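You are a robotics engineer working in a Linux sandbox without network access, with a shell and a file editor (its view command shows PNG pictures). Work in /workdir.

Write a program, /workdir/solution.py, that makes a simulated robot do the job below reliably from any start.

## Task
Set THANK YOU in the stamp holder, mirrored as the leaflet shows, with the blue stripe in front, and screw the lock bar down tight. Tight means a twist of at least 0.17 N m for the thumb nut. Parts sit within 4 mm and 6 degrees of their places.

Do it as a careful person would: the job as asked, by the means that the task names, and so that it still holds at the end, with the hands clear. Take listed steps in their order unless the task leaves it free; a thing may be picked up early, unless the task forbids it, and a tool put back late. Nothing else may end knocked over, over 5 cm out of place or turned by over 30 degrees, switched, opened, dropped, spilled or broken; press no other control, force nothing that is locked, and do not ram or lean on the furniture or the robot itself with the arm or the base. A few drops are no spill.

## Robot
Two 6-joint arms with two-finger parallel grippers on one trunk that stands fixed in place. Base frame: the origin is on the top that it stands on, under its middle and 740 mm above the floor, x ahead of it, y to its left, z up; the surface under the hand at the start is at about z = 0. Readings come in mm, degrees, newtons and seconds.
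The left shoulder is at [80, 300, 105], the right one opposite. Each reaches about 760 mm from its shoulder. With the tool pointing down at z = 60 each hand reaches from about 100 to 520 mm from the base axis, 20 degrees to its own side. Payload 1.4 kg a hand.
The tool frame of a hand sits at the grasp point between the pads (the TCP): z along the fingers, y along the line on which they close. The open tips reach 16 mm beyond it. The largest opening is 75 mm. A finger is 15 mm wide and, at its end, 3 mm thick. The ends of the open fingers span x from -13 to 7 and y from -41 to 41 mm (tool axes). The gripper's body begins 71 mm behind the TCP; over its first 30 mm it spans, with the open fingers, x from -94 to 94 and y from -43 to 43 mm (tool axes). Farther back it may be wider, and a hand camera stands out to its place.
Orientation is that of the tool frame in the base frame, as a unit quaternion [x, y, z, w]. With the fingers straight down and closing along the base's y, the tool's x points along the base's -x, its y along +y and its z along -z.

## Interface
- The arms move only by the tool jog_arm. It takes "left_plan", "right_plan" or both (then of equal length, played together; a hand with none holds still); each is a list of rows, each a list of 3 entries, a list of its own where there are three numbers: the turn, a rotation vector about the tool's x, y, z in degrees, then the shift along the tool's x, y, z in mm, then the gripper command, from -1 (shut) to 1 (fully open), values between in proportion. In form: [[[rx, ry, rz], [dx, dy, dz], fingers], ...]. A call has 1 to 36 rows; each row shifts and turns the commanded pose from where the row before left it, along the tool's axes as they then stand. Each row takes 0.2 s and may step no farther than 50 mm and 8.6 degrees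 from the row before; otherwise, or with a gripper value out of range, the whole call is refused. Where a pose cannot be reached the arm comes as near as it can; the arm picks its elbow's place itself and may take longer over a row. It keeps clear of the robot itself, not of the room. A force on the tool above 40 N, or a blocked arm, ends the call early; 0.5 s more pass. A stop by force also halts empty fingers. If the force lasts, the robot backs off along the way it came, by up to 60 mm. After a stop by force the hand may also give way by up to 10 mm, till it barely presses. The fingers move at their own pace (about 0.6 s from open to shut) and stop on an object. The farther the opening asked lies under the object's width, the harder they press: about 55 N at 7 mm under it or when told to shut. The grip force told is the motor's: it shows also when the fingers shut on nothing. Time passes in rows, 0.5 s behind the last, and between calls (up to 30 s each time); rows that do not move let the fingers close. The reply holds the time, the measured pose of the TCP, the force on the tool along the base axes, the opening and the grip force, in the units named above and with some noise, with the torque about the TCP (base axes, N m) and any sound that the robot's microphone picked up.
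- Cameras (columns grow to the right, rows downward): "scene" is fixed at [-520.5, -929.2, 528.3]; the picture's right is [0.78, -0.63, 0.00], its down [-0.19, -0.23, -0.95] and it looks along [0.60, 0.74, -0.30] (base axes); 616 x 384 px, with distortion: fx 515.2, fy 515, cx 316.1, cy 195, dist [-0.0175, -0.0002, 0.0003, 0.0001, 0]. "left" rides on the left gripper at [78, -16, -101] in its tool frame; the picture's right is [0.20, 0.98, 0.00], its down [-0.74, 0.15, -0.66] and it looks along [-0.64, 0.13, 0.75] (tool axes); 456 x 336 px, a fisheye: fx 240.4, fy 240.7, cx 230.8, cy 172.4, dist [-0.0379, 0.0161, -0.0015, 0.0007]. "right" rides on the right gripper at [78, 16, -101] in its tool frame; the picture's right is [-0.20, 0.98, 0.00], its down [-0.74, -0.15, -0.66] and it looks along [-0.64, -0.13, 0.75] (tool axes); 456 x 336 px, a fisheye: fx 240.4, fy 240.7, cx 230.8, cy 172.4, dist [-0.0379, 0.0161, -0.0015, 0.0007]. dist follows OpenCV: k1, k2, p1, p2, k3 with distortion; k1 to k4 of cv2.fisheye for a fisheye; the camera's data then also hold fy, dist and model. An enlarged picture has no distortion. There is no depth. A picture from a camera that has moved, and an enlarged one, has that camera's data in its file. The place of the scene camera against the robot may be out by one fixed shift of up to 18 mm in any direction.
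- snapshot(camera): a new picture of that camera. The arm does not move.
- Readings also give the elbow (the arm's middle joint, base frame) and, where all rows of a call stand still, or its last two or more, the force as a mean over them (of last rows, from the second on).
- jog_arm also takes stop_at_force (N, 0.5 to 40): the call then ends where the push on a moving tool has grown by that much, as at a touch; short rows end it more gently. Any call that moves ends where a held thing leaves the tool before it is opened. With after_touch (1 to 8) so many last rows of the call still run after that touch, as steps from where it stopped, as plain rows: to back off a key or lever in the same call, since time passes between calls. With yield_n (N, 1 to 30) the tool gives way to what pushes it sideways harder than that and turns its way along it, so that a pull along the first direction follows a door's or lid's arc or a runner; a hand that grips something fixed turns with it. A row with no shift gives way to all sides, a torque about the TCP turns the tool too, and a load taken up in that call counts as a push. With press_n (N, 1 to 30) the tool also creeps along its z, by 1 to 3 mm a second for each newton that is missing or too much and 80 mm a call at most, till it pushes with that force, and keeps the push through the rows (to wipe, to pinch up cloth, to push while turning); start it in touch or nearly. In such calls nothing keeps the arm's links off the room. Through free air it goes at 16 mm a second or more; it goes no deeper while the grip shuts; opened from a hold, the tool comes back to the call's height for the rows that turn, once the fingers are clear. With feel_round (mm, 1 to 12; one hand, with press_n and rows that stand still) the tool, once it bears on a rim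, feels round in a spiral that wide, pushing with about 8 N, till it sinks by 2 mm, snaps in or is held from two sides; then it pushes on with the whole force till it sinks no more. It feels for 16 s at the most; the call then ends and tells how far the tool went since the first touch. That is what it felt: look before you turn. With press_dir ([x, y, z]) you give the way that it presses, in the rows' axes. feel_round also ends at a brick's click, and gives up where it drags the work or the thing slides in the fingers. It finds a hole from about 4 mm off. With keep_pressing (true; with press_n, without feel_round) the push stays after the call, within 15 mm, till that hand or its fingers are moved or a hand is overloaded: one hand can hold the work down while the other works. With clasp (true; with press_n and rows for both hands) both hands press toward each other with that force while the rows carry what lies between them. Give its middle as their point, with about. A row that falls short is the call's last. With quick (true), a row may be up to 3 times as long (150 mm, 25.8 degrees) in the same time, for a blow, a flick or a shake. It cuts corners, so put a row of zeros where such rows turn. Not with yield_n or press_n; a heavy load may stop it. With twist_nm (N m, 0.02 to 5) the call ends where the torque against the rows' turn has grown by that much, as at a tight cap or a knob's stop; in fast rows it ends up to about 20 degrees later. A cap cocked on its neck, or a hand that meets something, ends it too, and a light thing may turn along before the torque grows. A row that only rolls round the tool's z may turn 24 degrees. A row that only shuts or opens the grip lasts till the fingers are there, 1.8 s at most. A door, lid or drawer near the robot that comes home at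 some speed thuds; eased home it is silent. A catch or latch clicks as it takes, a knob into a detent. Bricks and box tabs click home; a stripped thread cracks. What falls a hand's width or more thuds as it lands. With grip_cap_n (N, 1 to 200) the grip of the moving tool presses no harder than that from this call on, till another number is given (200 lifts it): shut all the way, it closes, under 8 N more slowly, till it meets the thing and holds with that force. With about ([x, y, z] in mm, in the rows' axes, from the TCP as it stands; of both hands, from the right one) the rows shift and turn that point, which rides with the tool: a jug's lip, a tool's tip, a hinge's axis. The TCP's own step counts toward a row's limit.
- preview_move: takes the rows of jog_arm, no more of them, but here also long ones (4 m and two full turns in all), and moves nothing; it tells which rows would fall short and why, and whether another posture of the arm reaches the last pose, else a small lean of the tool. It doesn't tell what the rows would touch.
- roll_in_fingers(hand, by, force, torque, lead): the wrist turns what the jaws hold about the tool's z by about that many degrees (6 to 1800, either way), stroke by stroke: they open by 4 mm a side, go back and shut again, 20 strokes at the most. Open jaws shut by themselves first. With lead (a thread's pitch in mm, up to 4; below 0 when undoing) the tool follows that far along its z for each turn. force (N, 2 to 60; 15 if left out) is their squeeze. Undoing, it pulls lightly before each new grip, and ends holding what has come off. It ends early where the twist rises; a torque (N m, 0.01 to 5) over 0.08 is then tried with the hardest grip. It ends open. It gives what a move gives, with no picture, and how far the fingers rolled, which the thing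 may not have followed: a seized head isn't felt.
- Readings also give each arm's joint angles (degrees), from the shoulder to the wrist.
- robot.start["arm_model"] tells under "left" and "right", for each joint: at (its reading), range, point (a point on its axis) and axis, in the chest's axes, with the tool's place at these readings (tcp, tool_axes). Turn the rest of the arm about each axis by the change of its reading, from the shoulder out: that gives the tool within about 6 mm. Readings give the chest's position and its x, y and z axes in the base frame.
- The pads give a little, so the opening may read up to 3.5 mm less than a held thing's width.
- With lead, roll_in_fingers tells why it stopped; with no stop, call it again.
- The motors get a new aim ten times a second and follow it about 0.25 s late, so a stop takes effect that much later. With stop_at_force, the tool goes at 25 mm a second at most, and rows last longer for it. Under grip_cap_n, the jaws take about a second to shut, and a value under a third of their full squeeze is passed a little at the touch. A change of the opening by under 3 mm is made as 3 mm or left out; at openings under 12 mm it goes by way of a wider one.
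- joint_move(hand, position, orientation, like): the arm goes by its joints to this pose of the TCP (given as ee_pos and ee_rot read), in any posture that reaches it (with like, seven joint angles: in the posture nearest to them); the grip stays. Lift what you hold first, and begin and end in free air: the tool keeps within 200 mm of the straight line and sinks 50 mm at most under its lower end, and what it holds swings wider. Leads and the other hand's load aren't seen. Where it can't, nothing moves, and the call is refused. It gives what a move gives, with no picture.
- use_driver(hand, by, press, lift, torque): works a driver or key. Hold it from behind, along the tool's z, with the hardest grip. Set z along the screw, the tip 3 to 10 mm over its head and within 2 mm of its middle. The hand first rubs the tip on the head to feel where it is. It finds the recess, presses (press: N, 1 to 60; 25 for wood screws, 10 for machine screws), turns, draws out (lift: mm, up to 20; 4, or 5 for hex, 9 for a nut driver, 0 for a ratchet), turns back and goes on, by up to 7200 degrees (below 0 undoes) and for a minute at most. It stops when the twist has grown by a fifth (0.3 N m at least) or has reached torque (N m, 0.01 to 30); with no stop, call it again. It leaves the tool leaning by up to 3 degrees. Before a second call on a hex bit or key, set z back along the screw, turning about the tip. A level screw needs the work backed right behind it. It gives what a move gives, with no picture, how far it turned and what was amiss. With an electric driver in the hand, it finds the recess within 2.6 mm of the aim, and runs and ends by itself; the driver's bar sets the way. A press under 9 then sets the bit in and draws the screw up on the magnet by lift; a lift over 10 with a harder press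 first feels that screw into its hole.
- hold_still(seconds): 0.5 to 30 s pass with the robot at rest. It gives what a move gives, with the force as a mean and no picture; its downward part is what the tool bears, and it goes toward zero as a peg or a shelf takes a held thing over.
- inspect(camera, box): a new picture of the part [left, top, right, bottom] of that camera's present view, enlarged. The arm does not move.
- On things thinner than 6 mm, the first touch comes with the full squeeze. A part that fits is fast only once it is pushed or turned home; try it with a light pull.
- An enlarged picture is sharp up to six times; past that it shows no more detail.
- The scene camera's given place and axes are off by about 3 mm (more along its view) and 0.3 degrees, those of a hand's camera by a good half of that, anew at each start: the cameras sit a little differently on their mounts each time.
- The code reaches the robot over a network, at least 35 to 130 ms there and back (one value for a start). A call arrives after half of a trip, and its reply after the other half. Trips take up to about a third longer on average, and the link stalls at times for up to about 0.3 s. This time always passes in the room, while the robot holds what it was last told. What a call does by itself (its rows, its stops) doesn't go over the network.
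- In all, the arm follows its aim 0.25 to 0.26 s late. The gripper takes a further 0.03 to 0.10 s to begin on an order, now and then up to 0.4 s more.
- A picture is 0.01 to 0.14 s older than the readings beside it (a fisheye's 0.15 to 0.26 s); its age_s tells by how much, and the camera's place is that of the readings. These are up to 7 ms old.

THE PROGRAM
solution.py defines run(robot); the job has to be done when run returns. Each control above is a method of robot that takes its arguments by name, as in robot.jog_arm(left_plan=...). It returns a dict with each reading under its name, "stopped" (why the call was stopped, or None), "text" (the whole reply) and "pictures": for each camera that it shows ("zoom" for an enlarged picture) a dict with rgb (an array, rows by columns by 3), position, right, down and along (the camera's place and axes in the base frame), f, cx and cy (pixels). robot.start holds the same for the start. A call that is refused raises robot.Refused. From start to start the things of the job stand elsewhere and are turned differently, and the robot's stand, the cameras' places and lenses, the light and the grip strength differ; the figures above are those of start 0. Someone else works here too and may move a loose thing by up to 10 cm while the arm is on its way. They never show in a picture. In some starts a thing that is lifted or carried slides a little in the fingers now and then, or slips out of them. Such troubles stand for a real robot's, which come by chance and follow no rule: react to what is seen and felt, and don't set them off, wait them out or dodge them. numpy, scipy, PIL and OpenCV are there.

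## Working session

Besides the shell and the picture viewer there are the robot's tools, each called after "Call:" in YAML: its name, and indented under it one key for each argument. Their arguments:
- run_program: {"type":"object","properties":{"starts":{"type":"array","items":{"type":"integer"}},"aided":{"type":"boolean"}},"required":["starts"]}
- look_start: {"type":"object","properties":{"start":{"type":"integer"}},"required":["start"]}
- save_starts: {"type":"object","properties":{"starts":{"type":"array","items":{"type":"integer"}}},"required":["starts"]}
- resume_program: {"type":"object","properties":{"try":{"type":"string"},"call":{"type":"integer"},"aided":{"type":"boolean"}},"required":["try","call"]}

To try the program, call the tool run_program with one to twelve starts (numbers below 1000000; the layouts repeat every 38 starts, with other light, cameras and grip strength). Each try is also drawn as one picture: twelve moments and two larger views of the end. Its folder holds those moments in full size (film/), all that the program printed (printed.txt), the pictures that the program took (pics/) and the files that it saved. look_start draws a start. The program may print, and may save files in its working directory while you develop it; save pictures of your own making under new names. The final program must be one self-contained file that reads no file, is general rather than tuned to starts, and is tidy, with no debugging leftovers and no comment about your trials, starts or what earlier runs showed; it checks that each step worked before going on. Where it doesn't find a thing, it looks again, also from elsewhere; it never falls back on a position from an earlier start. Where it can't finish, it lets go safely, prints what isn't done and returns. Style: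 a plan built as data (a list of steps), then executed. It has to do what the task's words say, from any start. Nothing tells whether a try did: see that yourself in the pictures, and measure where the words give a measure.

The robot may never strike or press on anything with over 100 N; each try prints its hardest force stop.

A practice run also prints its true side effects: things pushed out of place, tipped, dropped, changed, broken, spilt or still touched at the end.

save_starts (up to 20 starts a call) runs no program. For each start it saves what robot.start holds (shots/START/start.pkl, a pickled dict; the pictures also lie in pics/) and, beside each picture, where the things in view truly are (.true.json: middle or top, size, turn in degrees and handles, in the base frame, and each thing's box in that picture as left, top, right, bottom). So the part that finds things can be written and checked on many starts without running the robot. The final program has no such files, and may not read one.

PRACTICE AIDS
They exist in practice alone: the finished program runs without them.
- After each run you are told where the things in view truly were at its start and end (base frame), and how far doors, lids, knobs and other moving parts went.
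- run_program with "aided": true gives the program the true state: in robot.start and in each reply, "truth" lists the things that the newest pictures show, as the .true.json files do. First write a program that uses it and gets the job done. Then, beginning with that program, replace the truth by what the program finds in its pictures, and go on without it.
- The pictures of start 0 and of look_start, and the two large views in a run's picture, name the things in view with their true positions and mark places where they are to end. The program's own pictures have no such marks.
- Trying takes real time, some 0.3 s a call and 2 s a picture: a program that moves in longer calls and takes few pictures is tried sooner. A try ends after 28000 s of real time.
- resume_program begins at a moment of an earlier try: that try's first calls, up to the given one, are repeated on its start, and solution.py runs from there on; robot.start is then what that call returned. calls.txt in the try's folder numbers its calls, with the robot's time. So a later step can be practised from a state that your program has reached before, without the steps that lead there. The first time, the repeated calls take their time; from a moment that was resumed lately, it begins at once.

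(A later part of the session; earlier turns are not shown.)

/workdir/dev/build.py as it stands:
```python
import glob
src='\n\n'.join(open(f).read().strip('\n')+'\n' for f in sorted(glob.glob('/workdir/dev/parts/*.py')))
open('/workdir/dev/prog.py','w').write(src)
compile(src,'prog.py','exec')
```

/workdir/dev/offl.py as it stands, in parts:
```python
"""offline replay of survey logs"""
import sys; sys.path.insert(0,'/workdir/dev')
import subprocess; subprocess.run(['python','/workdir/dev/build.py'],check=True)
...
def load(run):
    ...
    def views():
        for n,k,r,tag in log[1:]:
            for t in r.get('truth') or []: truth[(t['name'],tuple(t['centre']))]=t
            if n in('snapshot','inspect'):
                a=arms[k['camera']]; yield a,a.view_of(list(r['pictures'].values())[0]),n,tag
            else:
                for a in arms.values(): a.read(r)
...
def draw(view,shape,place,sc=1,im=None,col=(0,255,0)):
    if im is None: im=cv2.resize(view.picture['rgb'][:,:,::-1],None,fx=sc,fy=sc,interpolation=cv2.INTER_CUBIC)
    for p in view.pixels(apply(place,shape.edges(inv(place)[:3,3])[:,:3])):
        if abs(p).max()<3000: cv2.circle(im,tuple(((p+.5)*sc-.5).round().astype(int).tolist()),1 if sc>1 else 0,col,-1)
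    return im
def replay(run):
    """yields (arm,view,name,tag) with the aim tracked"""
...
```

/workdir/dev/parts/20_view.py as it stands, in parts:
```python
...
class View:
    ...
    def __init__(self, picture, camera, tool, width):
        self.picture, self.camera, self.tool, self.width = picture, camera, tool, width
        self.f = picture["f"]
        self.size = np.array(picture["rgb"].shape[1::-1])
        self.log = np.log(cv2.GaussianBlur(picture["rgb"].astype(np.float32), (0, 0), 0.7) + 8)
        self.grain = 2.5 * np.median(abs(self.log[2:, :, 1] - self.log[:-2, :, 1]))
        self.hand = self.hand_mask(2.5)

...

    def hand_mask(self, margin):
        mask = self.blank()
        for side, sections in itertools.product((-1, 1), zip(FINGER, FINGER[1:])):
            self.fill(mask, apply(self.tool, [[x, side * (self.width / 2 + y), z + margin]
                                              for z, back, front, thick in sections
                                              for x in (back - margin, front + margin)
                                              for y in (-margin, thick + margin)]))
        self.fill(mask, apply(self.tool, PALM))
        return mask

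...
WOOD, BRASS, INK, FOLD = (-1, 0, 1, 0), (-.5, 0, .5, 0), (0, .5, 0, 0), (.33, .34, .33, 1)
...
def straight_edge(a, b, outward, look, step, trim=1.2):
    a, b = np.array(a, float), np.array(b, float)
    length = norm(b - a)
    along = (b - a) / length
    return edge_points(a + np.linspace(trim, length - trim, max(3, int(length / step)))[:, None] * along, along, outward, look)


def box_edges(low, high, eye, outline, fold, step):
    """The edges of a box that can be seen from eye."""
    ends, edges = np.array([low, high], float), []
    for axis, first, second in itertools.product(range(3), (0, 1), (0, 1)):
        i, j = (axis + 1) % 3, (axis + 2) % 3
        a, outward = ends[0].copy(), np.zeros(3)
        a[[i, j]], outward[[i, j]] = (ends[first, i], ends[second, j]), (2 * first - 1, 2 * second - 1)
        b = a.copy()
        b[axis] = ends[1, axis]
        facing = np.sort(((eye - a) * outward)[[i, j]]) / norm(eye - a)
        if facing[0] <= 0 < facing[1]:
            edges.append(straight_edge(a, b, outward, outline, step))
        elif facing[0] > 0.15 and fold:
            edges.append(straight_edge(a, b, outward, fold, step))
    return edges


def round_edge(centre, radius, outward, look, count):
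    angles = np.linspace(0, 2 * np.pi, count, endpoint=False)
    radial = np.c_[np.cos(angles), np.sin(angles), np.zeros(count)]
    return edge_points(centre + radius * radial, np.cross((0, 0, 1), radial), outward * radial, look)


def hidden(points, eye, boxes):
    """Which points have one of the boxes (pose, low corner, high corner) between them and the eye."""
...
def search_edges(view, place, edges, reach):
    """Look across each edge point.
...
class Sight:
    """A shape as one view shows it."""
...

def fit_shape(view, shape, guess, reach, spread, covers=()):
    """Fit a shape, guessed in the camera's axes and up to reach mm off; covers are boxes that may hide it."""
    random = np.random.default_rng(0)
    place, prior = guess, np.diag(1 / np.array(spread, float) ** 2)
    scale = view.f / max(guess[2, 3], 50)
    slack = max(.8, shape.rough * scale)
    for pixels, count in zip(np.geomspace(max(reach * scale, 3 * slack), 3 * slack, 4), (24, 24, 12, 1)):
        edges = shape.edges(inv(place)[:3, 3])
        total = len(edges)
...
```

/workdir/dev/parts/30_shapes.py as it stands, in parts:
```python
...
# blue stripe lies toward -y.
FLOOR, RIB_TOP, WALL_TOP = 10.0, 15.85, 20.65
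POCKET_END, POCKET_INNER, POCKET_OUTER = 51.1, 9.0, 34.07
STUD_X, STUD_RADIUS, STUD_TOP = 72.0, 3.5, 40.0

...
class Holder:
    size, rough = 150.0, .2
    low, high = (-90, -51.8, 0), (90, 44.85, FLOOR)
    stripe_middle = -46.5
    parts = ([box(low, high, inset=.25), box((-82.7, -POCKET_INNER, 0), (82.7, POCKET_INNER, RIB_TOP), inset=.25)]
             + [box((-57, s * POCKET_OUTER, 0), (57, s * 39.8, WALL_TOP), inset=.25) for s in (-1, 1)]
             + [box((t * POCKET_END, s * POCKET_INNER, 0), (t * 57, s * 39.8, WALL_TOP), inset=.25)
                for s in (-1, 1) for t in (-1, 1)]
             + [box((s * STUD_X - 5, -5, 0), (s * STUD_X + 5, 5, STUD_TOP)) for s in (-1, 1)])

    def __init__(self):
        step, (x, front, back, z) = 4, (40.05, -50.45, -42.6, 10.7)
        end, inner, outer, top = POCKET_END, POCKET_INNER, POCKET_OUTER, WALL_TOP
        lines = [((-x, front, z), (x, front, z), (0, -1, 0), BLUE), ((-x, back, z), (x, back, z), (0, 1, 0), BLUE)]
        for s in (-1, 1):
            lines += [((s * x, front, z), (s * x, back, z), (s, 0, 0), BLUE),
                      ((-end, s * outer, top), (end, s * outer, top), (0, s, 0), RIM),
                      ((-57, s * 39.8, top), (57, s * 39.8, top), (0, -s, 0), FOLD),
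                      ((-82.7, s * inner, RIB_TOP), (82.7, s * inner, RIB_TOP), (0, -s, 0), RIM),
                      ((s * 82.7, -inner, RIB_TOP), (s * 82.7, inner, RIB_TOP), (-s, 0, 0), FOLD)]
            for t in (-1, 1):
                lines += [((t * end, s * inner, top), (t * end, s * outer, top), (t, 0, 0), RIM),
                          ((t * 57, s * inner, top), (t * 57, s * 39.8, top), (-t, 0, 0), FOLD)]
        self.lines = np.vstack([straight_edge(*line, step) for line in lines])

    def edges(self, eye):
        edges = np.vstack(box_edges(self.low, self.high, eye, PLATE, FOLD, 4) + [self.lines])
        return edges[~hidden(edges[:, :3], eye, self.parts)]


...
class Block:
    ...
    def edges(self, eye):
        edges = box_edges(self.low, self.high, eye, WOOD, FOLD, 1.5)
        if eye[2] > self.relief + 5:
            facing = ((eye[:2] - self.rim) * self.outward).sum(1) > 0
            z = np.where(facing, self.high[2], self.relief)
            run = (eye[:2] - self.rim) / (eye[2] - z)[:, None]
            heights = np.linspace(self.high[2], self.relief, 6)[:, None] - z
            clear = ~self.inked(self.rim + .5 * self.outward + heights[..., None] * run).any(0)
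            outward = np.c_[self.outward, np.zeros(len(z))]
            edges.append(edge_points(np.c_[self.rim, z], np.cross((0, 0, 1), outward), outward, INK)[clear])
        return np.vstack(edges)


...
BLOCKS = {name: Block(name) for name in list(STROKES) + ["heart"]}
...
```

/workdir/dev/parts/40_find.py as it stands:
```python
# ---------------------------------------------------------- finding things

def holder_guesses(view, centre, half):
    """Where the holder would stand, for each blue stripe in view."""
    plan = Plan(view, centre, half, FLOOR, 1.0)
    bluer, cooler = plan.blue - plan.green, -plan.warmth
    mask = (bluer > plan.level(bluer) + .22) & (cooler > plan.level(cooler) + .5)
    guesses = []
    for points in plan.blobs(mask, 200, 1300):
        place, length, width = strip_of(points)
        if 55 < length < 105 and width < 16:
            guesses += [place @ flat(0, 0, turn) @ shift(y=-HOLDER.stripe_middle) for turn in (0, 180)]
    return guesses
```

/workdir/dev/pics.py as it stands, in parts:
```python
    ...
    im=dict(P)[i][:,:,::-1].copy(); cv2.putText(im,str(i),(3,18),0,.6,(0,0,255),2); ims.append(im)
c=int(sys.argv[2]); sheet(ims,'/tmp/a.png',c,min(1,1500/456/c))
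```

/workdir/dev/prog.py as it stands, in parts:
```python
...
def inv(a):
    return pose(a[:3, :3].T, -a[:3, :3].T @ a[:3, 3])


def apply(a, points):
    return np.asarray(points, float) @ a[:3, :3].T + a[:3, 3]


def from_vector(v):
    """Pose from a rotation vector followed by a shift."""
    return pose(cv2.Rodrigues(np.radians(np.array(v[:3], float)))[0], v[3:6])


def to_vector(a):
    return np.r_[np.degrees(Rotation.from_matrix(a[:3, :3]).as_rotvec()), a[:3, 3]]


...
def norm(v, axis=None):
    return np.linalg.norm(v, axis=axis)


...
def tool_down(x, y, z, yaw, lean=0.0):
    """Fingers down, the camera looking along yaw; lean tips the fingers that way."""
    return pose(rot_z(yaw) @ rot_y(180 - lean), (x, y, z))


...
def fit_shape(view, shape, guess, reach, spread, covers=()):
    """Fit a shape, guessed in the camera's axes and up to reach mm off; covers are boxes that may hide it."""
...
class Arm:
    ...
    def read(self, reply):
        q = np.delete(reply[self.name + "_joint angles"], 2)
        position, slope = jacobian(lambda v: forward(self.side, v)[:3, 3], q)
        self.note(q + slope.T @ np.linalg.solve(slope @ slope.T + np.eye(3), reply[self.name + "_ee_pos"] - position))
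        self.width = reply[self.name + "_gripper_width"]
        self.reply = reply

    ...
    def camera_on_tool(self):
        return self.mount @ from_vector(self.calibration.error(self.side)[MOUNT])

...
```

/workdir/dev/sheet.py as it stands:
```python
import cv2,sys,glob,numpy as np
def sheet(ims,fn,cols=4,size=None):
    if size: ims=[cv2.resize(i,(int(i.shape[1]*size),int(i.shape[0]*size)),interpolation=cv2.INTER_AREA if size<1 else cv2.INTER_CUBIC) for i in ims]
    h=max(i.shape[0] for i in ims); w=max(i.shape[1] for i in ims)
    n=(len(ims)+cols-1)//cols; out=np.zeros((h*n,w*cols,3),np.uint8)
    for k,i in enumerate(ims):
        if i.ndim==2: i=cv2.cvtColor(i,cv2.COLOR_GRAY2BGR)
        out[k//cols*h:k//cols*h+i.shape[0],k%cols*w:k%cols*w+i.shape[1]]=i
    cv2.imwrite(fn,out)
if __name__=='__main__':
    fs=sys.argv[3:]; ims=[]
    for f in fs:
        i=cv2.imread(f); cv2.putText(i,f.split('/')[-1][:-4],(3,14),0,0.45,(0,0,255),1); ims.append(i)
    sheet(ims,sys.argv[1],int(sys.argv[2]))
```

Call:
run_program:
  starts: [9]

```text
start 9: the program ran to its end; ended at 357 s after 70 calls; force stops 0; side effects: none; picture: runs/022_start9/film.png
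truly, at the start (base frame, mm): stamp holder middle [261.0, 19.0, 21.0], turned -97.0 degrees; letter t block middle [416.0, -83.0, 17.0], turned -168.0 degrees; letter h block middle [111.0, 135.0, 17.0], turned -26.0 degrees; letter a block middle [225.0, -119.0, 17.0], turned 112.0 degrees; letter n block middle [408.0, 246.0, 17.0], turned -119.0 degrees; letter k block middle [338.0, 182.0, 17.0], turned 64.0 degrees; heart block middle [292.0, 154.0, 17.0], turned -97.0 degrees; letter y block middle [404.0, -142.0, 17.0], turned -178.0 degrees; letter o block middle [43.0, -104.0, 17.0], turned 117.0 degrees; letter u block middle [254.0, 196.0, 17.0], turned 127.0 degrees; heart block middle [109.0, 51.0, 17.0], turned -7.0 degrees; lock bar middle [391.0, 30.0, 6.0], turned 57.0 degrees; thumb nut middle [356.0, -221.0, 7.0], turned 26.0 degrees; thumb nut middle [123.0, -119.0, 7.0], turned -177.0 degrees; lantern post middle [385.0, -333.0, 80.0], turned 90.0 degrees; letter v block middle [275.0, 315.0, 17.0], turned -89.0 degrees
truly, at the end (base frame, mm): stamp holder middle [261.0, 19.0, 21.0], turned -97.0 degrees; letter t block middle [416.0, -83.0, 17.0], turned -168.0 degrees; letter h block middle [111.0, 135.0, 17.0], turned -26.0 degrees; letter a block middle [225.0, -119.0, 17.0], turned 112.0 degrees; letter n block middle [408.0, 246.0, 17.0], turned -119.0 degrees; letter k block middle [338.0, 182.0, 17.0], turned 64.0 degrees; heart block middle [292.0, 154.0, 17.0], turned -97.0 degrees; letter y block middle [404.0, -142.0, 17.0], turned -178.0 degrees; letter o block middle [43.0, -104.0, 17.0], turned 117.0 degrees; letter u block middle [254.0, 196.0, 17.0], turned 127.0 degrees; heart block middle [109.0, 51.0, 17.0], turned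 -7.0 degrees; lock bar middle [391.0, 30.0, 6.0], turned 57.0 degrees; thumb nut middle [356.0, -221.0, 7.0], turned 26.0 degrees; thumb nut middle [123.0, -119.0, 7.0], turned -177.0 degrees; doily panel middle [235.0, -437.0, 59.0], turned 0.0 degrees; doily panel middle [235.0, -399.0, 59.0], turned 0.0 degrees
1 0 [ 0.    0.03  0.04 -0.01 -0.02  0.08] [0.14 0.16 0.22 0.1  0.04 0.06]
1 1 [ 0.03  0.07 -0.    0.01  0.02  0.03] [0.07 0.16 0.24 0.17 0.06 0.09]
1 2 [ 0.06  0.05 -0.33  0.1  -0.01  0.14] [0.1  0.2  0.48 0.21 0.04 0.16]
1 3 [ 0.03  0.09  0.04 -0.01  0.03  0.18] [0.07 0.14 0.2  0.12 0.12 0.16]
1 4 [-0.08 -0.01  0.07  0.01  0.03  0.01] [0.1  0.28 0.43 0.2  0.02 0.11]
-1 0 [-0.02  0.06 -0.06 -0.02  0.03  0.03] [0.08 0.12 0.32 0.17 0.05 0.1 ]
-1 1 [-0.01 -0.07  0.07 -0.01 -0.04  0.02] [0.09 0.15 0.1  0.09 0.05 0.07]
-1 2 [-0.05  0.03 -0.06  0.11  0.05  0.06] [0.09 0.13 0.11 0.13 0.05 0.16]
-1 3 [0.06 0.08 0.   0.04 0.03 0.1 ] [0.11 0.23 0.22 0.18 0.07 0.14]
-1 4 [-0.02 -0.04 -0.07  0.06  0.03 -0.04] [0.09 0.09 0.19 0.12 0.04 0.1 ]
```

```bash
cd /workdir/runs/022_start9; python - <<'E'
import numpy as np
np.set_printoptions(precision=2,suppress=True,linewidth=200)
o=np.load('d.npy')
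for r in o:
    if r[1] in(0,1,4): print(int(r[0]),int(r[1]),r[2:8],r[8:])
E
tail -5 calls.txt | cut -c1-200
```

```text
1 0 [-0.03  0.51  0.22 -0.05 -0.44 -0.23] [-0.19  0.02 -0.16 -0.12 -0.04  0.02]
1 0 [-0.31 -0.61 -0.84 -1.41 -0.04  1.3 ] [ 0.05  0.08 -0.36  0.09 -0.04  0.1 ]
1 0 [-0.32  1.03 -0.66  1.16 -0.1  -0.65] [ 0.2   0.35  0.28  0.05 -0.01  0.14]
1 0 [ 1.11 -0.15  1.26  0.09  0.28  0.01] [ 0.08 -0.09  0.16  0.03 -0.04 -0.01]
1 0 [-0.32 -0.08 -1.21 -1.16 -0.05 -0.01] [ 0.04 -0.14  0.2  -0.17 -0.06  0.09]
1 0 [-0.   -0.2   1.36  0.15  0.17  0.58] [-0.16 -0.04  0.11  0.09  0.06  0.17]
1 1 [ 0.02 -0.76 -1.    0.61 -0.01  0.18] [ 0.02 -0.05  0.39 -0.2  -0.   -0.05]
1 1 [-0.06  0.64  1.09 -0.98  0.49 -0.48] [-0.03 -0.07  0.15 -0.15  0.08  0.13]
1 1 [ 0.5  -0.77 -0.38  0.78 -0.79  0.93] [ 0.08  0.33 -0.2   0.16 -0.03  0.02]
1 1 [-0.14  1.27  0.22 -0.62  0.88  0.03] [-0.07  0.09  0.07 -0.01  0.08  0.03]
1 1 [-0.21  0.06  0.59  0.29 -0.03 -0.83] [ 0.13  0.22 -0.33  0.29  0.08  0.16]
1 1 [ 0.59 -0.78 -0.72  0.94 -0.38 -0.17] [ 0.02 -0.12 -0.11 -0.05 -0.08 -0.1 ]
1 4 [ 1.   -0.62  0.37 -0.26  0.73 -0.62] [-0.17  0.43 -0.16  0.25  0.02 -0.06]
1 4 [ 0.23  1.17 -0.26  0.49  0.22  0.11] [-0.01 -0.01  0.39 -0.11  0.02  0.02]
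1 4 [-1.23  0.31 -0.77  0.62 -0.14  0.39] [-0.22  0.02 -0.41  0.02  0.07 -0.  ]
1 4 [ 0.32 -1.2  -0.3  -0.3   0.21 -0.6 ] [-0.08 -0.37  0.21 -0.23  0.02 -0.11]
1 4 [-0.71  0.24  0.84 -1.18 -0.05  0.83] [-0.03  0.19 -0.38  0.31  0.06  0.24]
1 4 [-0.02 -0.25 -0.81  0.45 -0.8  -0.51] [ 0.07 -0.34  0.76 -0.14  0.   -0.05]
-1 0 [ 0.58 -0.03  0.98 -0.55 -1.01  0.12] [-0.1   0.05 -0.1  -0.04 -0.    0.07]
-1 0 [ 0.48 -0.91 -0.69  0.12  0.71 -0.43] [ 0.05  0.23 -0.39  0.29  0.03 -0.04]
-1 0 [-0.19  1.36 -1.03  0.32  0.33 -0.39] [ 0.07  0.08  0.23 -0.2  -0.01  0.02]
-1 0 [-0.52 -0.62  1.13  0.29 -0.93  0.83] [-0.07 -0.13  0.25 -0.06 -0.04  0.23]
-1 0 [ 0.41 -0.22 -0.67  0.11  0.18 -0.51] [-0.11  0.16 -0.55  0.1   0.1  -0.04]
-1 0 [ 0.28  0.44  0.74 -0.74  0.71  0.43] [ 0.05 -0.04  0.21 -0.22  0.08 -0.05]
-1 1 [-0.87 -0.17 -0.98 -0.29 -1.06  0.31] [-0.12 -0.26  0.12 -0.17  0.02  0.02]
-1 1 [ 0.88  0.24  0.18  0.04  0.6  -0.02] [-0.   -0.2   0.08  0.11  0.   -0.03]
-1 1 [-0.99 -0.52  0.33  0.36  0.03 -0.92] [-0.04 -0.15  0.2  -0.04 -0.01 -0.01]
-1 1 [ 0.73 -0.55  0.91 -0.54  0.   -0.28] [ 0.17  0.09  0.12 -0.03 -0.08  0.02]
-1 1 [ 0.23 -0.47 -0.72  0.44 -0.57  0.56] [-0.06  0.15 -0.02  0.03 -0.04  0.16]
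-1 1 [-0.85  0.19  1.   -0.42  0.58  0.57] [-0.02 -0.08 -0.09  0.03 -0.13 -0.06]
-1 4 [-0.85  0.5   0.73 -0.58  0.93 -0.13] [-0.07 -0.06  0.05  0.06 -0.01 -0.16]
-1 4 [-0.49  0.11 -0.42  0.98  0.26 -0.95] [ 0.08  0.02 -0.02 -0.03 -0.03 -0.14]
-1 4 [ 0.47 -0.46  0.39 -0.79  0.16  0.08] [-0.1  -0.18  0.09 -0.08  0.08  0.1 ]
-1 4 [-0.13 -0.37 -0.44  0.65 -0.24  0.31] [-0.1   0.1  -0.36  0.2   0.06 -0.1 ]
-1 4 [ 0.21 -0.39 -0.79  0.13 -0.42 -0.29] [-0.05 -0.09  0.11 -0.01  0.07  0.03]
-1 4 [ 0.3   0.85  0.38 -1.08  0.44  0.67] [ 0.11 -0.04 -0.3   0.24  0.02  0.07]
66 337.7 s jog_arm
67 345.1 s jog_arm
68 352.5 s jog_arm
69 356.2 s jog_arm
70 357.0 s jog_arm
```

```bash
cd /workdir/dev; sed -i 's/^FLOOR, RIB_TOP, WALL_TOP = 10.0, 15.85, 20.65/PLATE_TOP, FLOOR, RIB_TOP, WALL_TOP = 10.0, 12.0, 15.85, 20.65/; s/(90, 44.85, FLOOR)/(90, 44.85, PLATE_TOP)/; s/STUD_TOP = 72.0, 3.5, 40.0/STUD_TOP = 72.0, 3.5, 42.0/' parts/30_shapes.py; sed -i 's/half, FLOOR, 1.0/half, PLATE_TOP, 1.0/' parts/40_find.py; cat > /tmp/t.py <<'E'
import sys; sys.path.insert(0,'/workdir/dev')
from offl import *
cal,arms,views,log=replay('/workdir/runs/021_start21')
idx=[i for i,l in enumerate(log) if l[0] in('inspect','snapshot')]
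G={'T':tool_down(0,0,39,0,20),'H':tool_down(0,0,33,180,0),'A':tool_down(0,0,37,0,10),'N':tool_down(0,0,40,180,0)}
W={49:'T',53:'T',57:'T',72:'T',89:'H',92:'H',96:'H',110:'H',136:'A',140:'A',143:'A',157:'A',175:'N',179:'N'}
ims=[]
for i,(a,v,n,tag) in zip(idx,views):
    if i in W:
        sh=BLOCKS[W[i]]; g=inv(a.camera_on_tool)@inv(G[W[i]]); 
        if W[i] in 'HN' and 0: pass
        res=[]
        for k in range(6):
            si=fit_shape(v,sh,g@from_vector(np.random.randn(6)*[1,1,1,1.5,1,1.5]),4,[3,3,3,3,3,3]); res.append(np.r_[si.score,to_vector(G[W[i]]@a.camera_on_tool@si.pose)])
        res=np.array(res); print(i,W[i],res.mean(0),res.std(0),np.sqrt(np.diag(si.cov)))
        im=draw(v,sh,si.pose); c=cv2.findContours(v.hand,cv2.RETR_LIST,cv2.CHAIN_APPROX_NONE)[0]; cv2.drawContours(im,c,-1,(0,0,255),1); ims.append(im)
sheet([ims[i] for i in(0,2,4,6,8,9,10,12)],'/tmp/a.png',4)
E
python /tmp/t.py
```

```text
49 T [ 0.58 -1.24 -5.77 -0.12  3.26 -0.49 -1.45] [0.08 0.39 2.69 0.13 0.79 0.03 1.35] [0.58 0.69 0.73 0.79 0.19 0.8 ]
53 T [ 0.55 -1.29 -5.6   0.02  2.49 -0.68 -0.99] [0.08 0.42 2.34 0.17 0.63 0.04 1.37] [0.58 0.68 0.73 0.77 0.19 0.79]
57 T [ 0.47 -1.54  0.15 -0.36 -0.02 -1.11  0.94] [0.06 0.37 4.58 0.42 0.39 0.3  1.06] [0.59 0.64 0.71 0.65 0.19 0.73]
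72 T [ 0.52 -1.06 -3.33 -0.11  0.84 -0.87 -0.14] [0.08 0.76 4.99 1.02 1.43 0.08 1.35] [0.83 0.7  0.76 0.73 0.19 0.67]
89 H [ 0.39  0.24 -1.52 -0.13  1.64 -0.07 -0.4 ] [0.15 0.29 2.15 0.26 3.28 1.27 1.25] [0.57 0.57 0.71 0.45 0.2  0.83]
92 H [ 0.46  0.5   0.38 -0.42  2.77 -0.46 -0.96] [0.1  0.17 1.07 0.1  1.04 0.37 2.  ] [0.59 0.58 0.73 0.45 0.21 0.85]
96 H [ 0.37 -0.09 -0.46 -0.29  2.67 -0.49 -0.52] [0.08 0.94 1.49 0.54 1.03 0.52 2.09] [0.58 0.74 0.81 0.58 0.2  0.82]
110 H [ 0.31 -0.49  1.63  0.63 -0.57 -0.37 -3.42] [0.09 0.83 2.21 0.47 1.32 0.74 2.37] [1.21 0.61 1.08 0.5  0.34 0.95]
136 A [ 0.6   0.03  1.82 -0.02  0.57  0.27 -2.24] [0.01 0.01 0.62 0.26 1.72 0.47 1.38] [0.7  0.59 0.82 0.61 0.24 0.78]
140 A [ 0.48 -0.15  2.76 -0.46 -1.24 -0.21  0.16] [0.11 0.07 0.23 0.44 0.14 0.05 2.18] [0.58 0.65 0.78 0.75 0.2  0.76]
143 A [ 0.56  0.74 -0.39  0.07  0.78  0.31 -1.29] [0.   0.22 0.8  0.52 0.24 0.03 0.55] [0.58 0.62 0.74 0.58 0.19 0.75]
157 A [ 0.5   0.06  0.2  -0.65 -0.85 -0.37  0.09] [0.01 0.86 1.5  0.6  0.87 0.05 1.37] [0.6  0.64 0.74 0.62 0.19 0.79]
175 N [ 0.23  0.1  -0.57  0.19  0.13  0.98  0.86] [0.15 0.55 0.28 0.43 1.99 1.45 1.89] [1.91 2.27 1.8  2.49 1.26 2.05]
179 N [ 0.32 -1.54 -4.22  0.35  4.56  0.05 -0.03] [0.06 0.6  2.03 0.31 3.09 1.33 2.36] [1.4  1.8  1.44 2.02 1.   1.7 ]
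```

View /tmp/a.png

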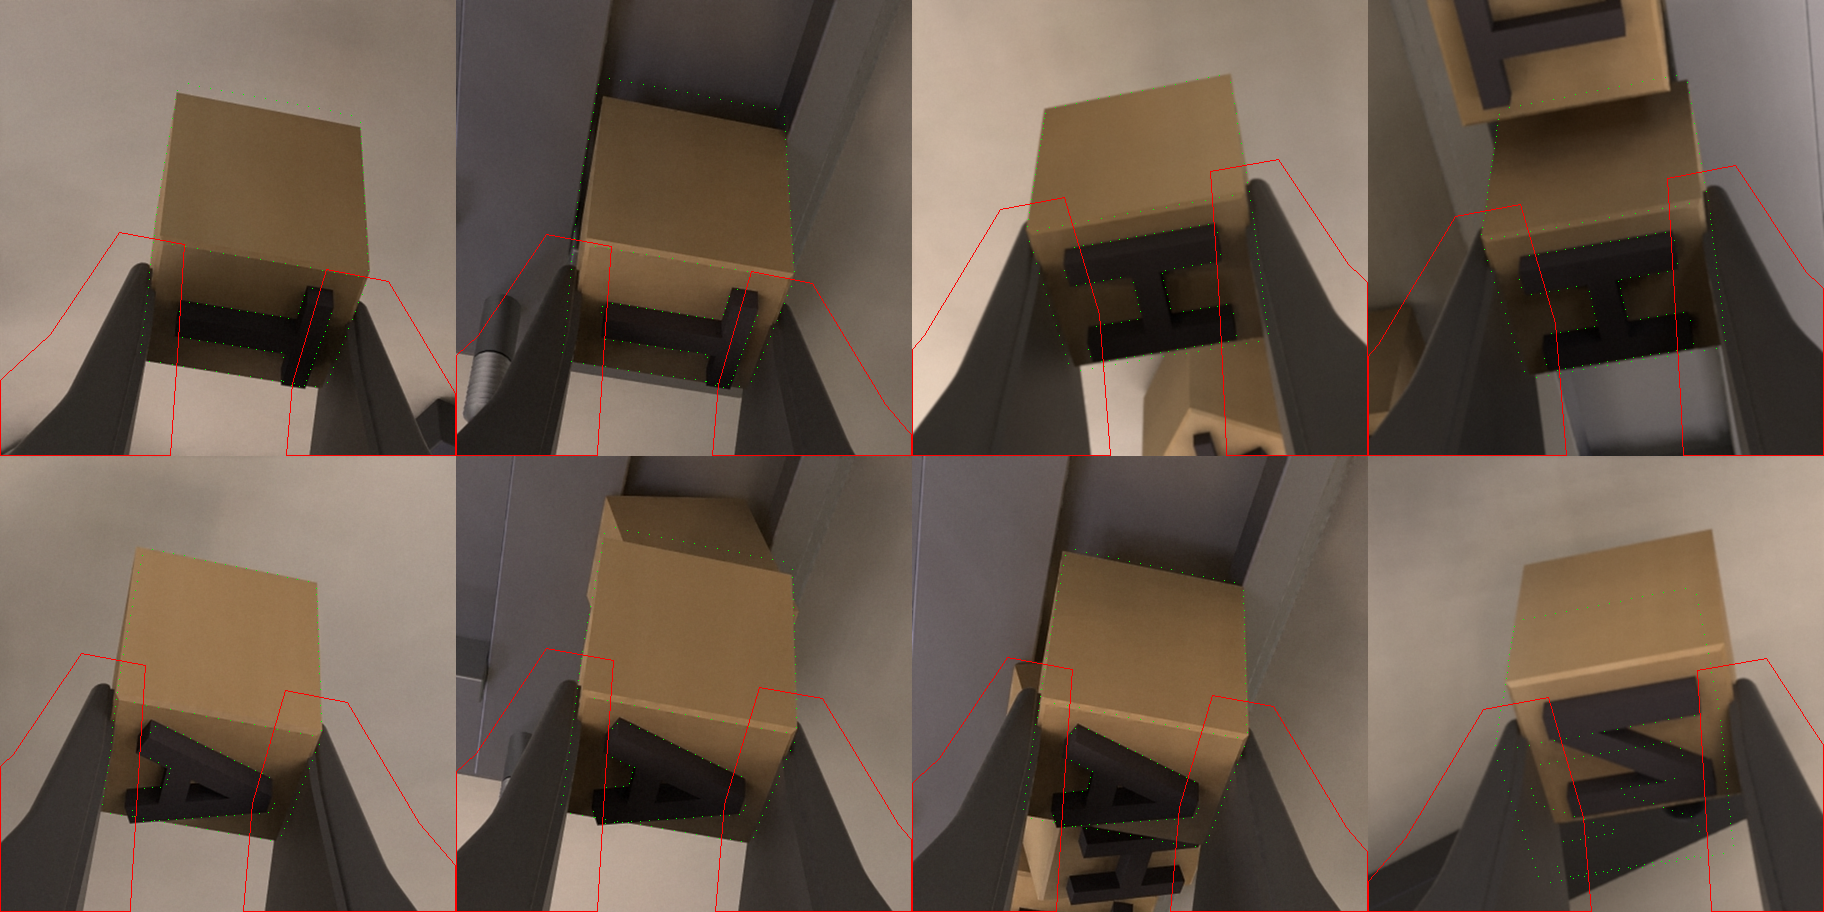

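```bash
cd /workdir/dev; python - <<'E'
s=open('/workdir/dev/parts/20_view.py').read()
a=s.index("def box_edges"); b=s.index("def round_edge")
s=s[:a]+'''def box_edges(low, high, eye, outline, fold, step, chamfer=0.0):
    """The edges of a box that can be seen from eye."""
    ends, edges = np.array([low, high], float), []
    for axis, first, second in itertools.product(range(3), (0, 1), (0, 1)):
        i, j = (axis + 1) % 3, (axis + 2) % 3
        a, faces = ends[0].copy(), np.eye(3)[[i, j]] * [[2 * first - 1], [2 * second - 1]]
        a[[i, j]] = ends[first, i], ends[second, j]
        run = (ends[1] - ends[0]) * np.eye(3)[axis]
        facing = faces @ (eye - a) / norm(eye - a)
        if facing.min() <= 0 < facing.max():
            a -= chamfer * faces[abs(facing).argmax()]
            edges.append(straight_edge(a, a + run, faces.sum(0), outline, step))
        elif facing.min() > 0.15 and fold:
            edges += [straight_edge(b, b + run, faces.sum(0), fold, 2 * step) for b in a - chamfer * faces]
    return edges


'''+s[b:]
a=s.index("def fit_shape")
s=s[:a]+'''def fit_once(view, shape, start, guess, reach, prior, covers, random):
    place = start
    scale = view.f / max(guess[2, 3], 50)
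    slack = max(.8, shape.rough * scale)
    for pixels, count in zip(np.geomspace(max(reach * scale, 3 * slack), 3 * slack, 4), (64, 32, 12, 1)):
        edges = shape.edges(inv(place)[:3, 3])
        total = len(edges)
        edges = edges[~hidden(apply(place, edges[:, :3]), np.zeros(3), covers)]
        if len(edges) < 10:
            return Sight(guess, np.eye(6), 0.0, 0.0)
        offsets, clarity, slope, in_view = search_edges(view, place, edges, round(pixels))
        squares = (slope[:, :, None] * slope[:, None]).reshape(-1, 36)
        drift = to_vector(inv(guess) @ place)
        tries = random.multivariate_normal(np.zeros(6), np.linalg.inv(
            (in_view @ squares).reshape(6, 6) * 24 / (in_view.sum() + 1) / pixels ** 2 + prior), count)
        tries[0] = 0
        for width in np.geomspace(max(pixels / 5, slack), max(pixels / 15, slack), 6):
            miss = offsets - (tries @ slope.T)[..., None]
            match = clarity * np.exp(-.5 * (miss / width) ** 2)
            miss, match = np.take_along_axis(miss, match.argmax(2)[..., None], 2)[..., 0], match.max(2)
            info = (match @ squares).reshape(-1, 6, 6) / width ** 2
            pull = (match * miss) @ slope / width ** 2 - (drift + tries) @ prior
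            tries += np.linalg.solve(info + prior, pull[..., None])[..., 0]
        best = (match.sum(1) - ((drift + tries) ** 2 @ prior).sum(1)).argmax()
        place = place @ from_vector(tries[best])
    ray = np.r_[0, 0, 0, inv(place)[:3, 3] * .15 / shape.size]
    cov = (np.linalg.inv(info[best] / 2 + np.eye(6) * 1e-6) + np.outer(ray, ray)
           + np.diag([(15 / shape.size) ** 2] * 3 + [.02] * 3))
    return Sight(place, cov, match[best].sum() / max(in_view.sum(), 10), in_view.sum() / total)


def fit_shape(view, shape, guess, reach, spread, covers=(), starts=1):
    """Fit a shape, guessed in the camera's axes and up to reach mm off; covers are boxes that may hide it."""
    random = np.random.default_rng(0)
    prior = np.diag(1 / np.array(spread, float) ** 2)
    best = fit_once(view, shape, guess, guess, reach, prior, covers, random)
    for k in range(1, starts):
        start = (guess if k % 2 else best.pose) @ from_vector(random.normal(size=6) * spread / 2)
        best = max(best, fit_once(view, shape, start, guess, reach, prior, covers, random), key=lambda s: s.score * s.shown)
    return best
'''
s=s.replace("self.hand = self.hand_mask(2.5)","self.hand = self.hand_mask(2.5, 2.5)")
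s=s.replace("def hand_mask(self, margin):","def hand_mask(self, margin, inward):").replace("for y in (-margin, thick + margin)]","for y in (-inward, thick + margin)]")
open('/workdir/dev/parts/20_view.py','w').write(s)
s=open('/workdir/dev/parts/30_shapes.py').read()
s=s.replace("edges = box_edges(self.low, self.high, eye, WOOD, FOLD, 1.5)","edges = box_edges(self.low, self.high, eye, WOOD, FOLD, 1.2, .5)")
open('/workdir/dev/parts/30_shapes.py','w').write(s)
E
cat > /tmp/t.py <<'E'
import sys; sys.path.insert(0,'/workdir/dev')
from offl import *
cal,arms,views,log=replay('/workdir/runs/021_start21')
idx=[i for i,l in enumerate(log) if l[0] in('inspect','snapshot')]
G={'T':tool_down(2,0,39,0,20),'H':tool_down(0,0,33,180,0),'A':tool_down(0,0,37,0,10),'N':tool_down(-2,0,40,180,0)}
W={49:'T',53:'T',57:'T',72:'T',89:'H',92:'H',96:'H',110:'H',136:'A',140:'A',143:'A',157:'A',175:'N',179:'N'}
ims=[]
for i,(a,v,n,tag) in zip(idx,views):
    if i in W:
        sh=BLOCKS[W[i]]; g=inv(a.camera_on_tool)@inv(G[W[i]]); v.hand=v.hand_mask(0,-3)
        res=[]; t0=time.time()
        for k in range(6):
            si=fit_shape(v,sh,g@from_vector(np.random.randn(6)*[.5,2,.5,1.5,.5,1.5]),4,[1,4,1,3,1.5,3],starts=5); res.append(np.r_[si.score,to_vector(G[W[i]]@a.camera_on_tool@si.pose)])
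        res=np.array(res); print(i,W[i],res.mean(0),res.std(0),'%.2f'%((time.time()-t0)/6))
        im=draw(v,sh,si.pose); c=cv2.findContours(v.hand,cv2.RETR_LIST,cv2.CHAIN_APPROX_NONE)[0]; cv2.drawContours(im,c,-1,(0,0,255),1); ims.append(im)
sheet([ims[i] for i in(0,2,4,6,8,9,10,12)],'/tmp/a.png',4)
E
python /tmp/t.py
```

```text
49 T [ 0.54 -0.51 -9.53  0.18  5.09 -0.5  -0.99] [0.   0.01 0.01 0.03 0.03 0.   0.02] 0.15
53 T [ 0.47 -0.31 -6.11  0.49  3.84 -0.67 -0.2 ] [0.1  0.21 4.27 0.05 0.43 0.01 0.44] 0.15
57 T [ 0.5  -0.6  -6.51  0.11  3.24 -0.91  0.06] [0.08 0.15 5.69 0.23 0.83 0.02 0.43] 0.14
72 T [ 0.54 -0.48 -8.86  0.11  3.15 -0.87  0.13] [0.   0.03 0.05 0.06 0.11 0.01 0.06] 0.15
89 H [ 0.49  0.55  0.78 -0.38  2.31 -0.28 -2.24] [0.   0.04 0.01 0.03 0.02 0.03 0.04] 0.19
92 H [ 0.33 -0.46 -2.29  0.2  -0.36 -0.67 -1.53] [0.12 0.45 4.05 0.1  2.88 0.58 3.62] 0.19
96 H [ 0.45  1.13  2.08 -0.92  0.44  0.75 -3.95] [0.   0.1  0.01 0.08 0.02 0.01 0.04] 0.16
110 H [ 0.4   0.17 -0.53 -0.12  3.6  -0.67 -1.4 ] [0.   0.02 0.03 0.02 0.04 0.01 0.03] 0.15
136 A [ 0.53  0.21 -0.22 -0.05  1.23 -0.02 -1.86] [0.   0.02 0.01 0.05 0.01 0.   0.01] 0.13
140 A [ 0.47  0.31  1.12 -0.22 -1.49 -0.18  0.14] [0.   0.02 0.02 0.03 0.02 0.   0.02] 0.17
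143 A [ 0.48  0.97 -0.31  0.29 -0.09  0.25 -0.42] [0.   0.03 0.01 0.05 0.01 0.01 0.02] 0.17
157 A [ 0.45 -0.27 -0.   -0.34  0.17 -0.4  -0.87] [0.   0.01 0.02 0.06 0.02 0.01 0.03] 0.17
175 N [ 0.45 -0.1  -0.11 -0.12  3.5  -0.52 -0.73] [0.   0.5  0.19 0.32 0.27 0.28 0.59] 0.19
179 N [ 0.46  0.22 -0.39 -0.38  3.24 -0.12 -1.39] [0.   0.5  0.11 0.32 0.08 0.33 0.17] 0.19
```

```bash
cd /workdir/dev; python - <<'E'
s=open('/tmp/t.py').read()
s=s.replace("im=draw(v,sh,si.pose); c=","v.picture['rgb']=(255*(v.picture['rgb']/255.)**.7).astype(np.uint8); im=draw(v,sh,si.pose,2)[100:820,220:820]; ims.append(im); continue; c=").replace("(0,2,4,6,8,9,10,12)],'/tmp/a.png',4","(4,5,6,8,9,10)],'/tmp/a.png',3").replace("range(6)","range(1)").replace("0,39,0,20","0,39,0,10")
open('/tmp/t.py','w').write(s)
E
python /tmp/t.py | cut -c1-60
```

```text
49 T [ 0.54 -0.58 -1.05 -0.37 -0.42 -0.36 -1.6 ] [0. 0. 0. 0
53 T [ 0.54 -0.42  0.79  0.47 -2.63 -0.65 -0.36] [0. 0. 0. 0
57 T [ 0.53 -0.7   0.77 -0.07 -2.99 -0.88  0.05] [0. 0. 0. 0
72 T [ 0.53 -0.51  1.04  0.09 -3.47 -0.87  0.42] [0. 0. 0. 0
89 H [ 0.48  0.55  0.78 -0.42  2.31 -0.27 -2.24] [0. 0. 0. 0
92 H [ 0.45 -0.68  0.47  0.28  2.01 -0.94 -2.97] [0. 0. 0. 0
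96 H [ 0.45  1.28  2.07 -0.99  0.44  0.78 -3.96] [0. 0. 0. 0
110 H [ 0.4   0.17 -0.54 -0.16  3.62 -0.67 -1.38] [0. 0. 0. 
136 A [ 0.53  0.21 -0.21 -0.05  1.24 -0.02 -1.88] [0. 0. 0. 
140 A [ 0.47  0.3   1.12 -0.22 -1.48 -0.18  0.13] [0. 0. 0. 
143 A [ 0.48  0.95 -0.3   0.23 -0.1   0.24 -0.43] [0. 0. 0. 
157 A [ 0.45 -0.29  0.02 -0.33  0.21 -0.4  -0.91] [0. 0. 0. 
175 N [ 0.17  1.16 -9.33 -0.54 -1.37 -0.67  0.55] [0. 0. 0. 
179 N [ 0.47 -0.6  -2.02  0.15  5.2  -0.9   0.36] [0. 0. 0. 
```

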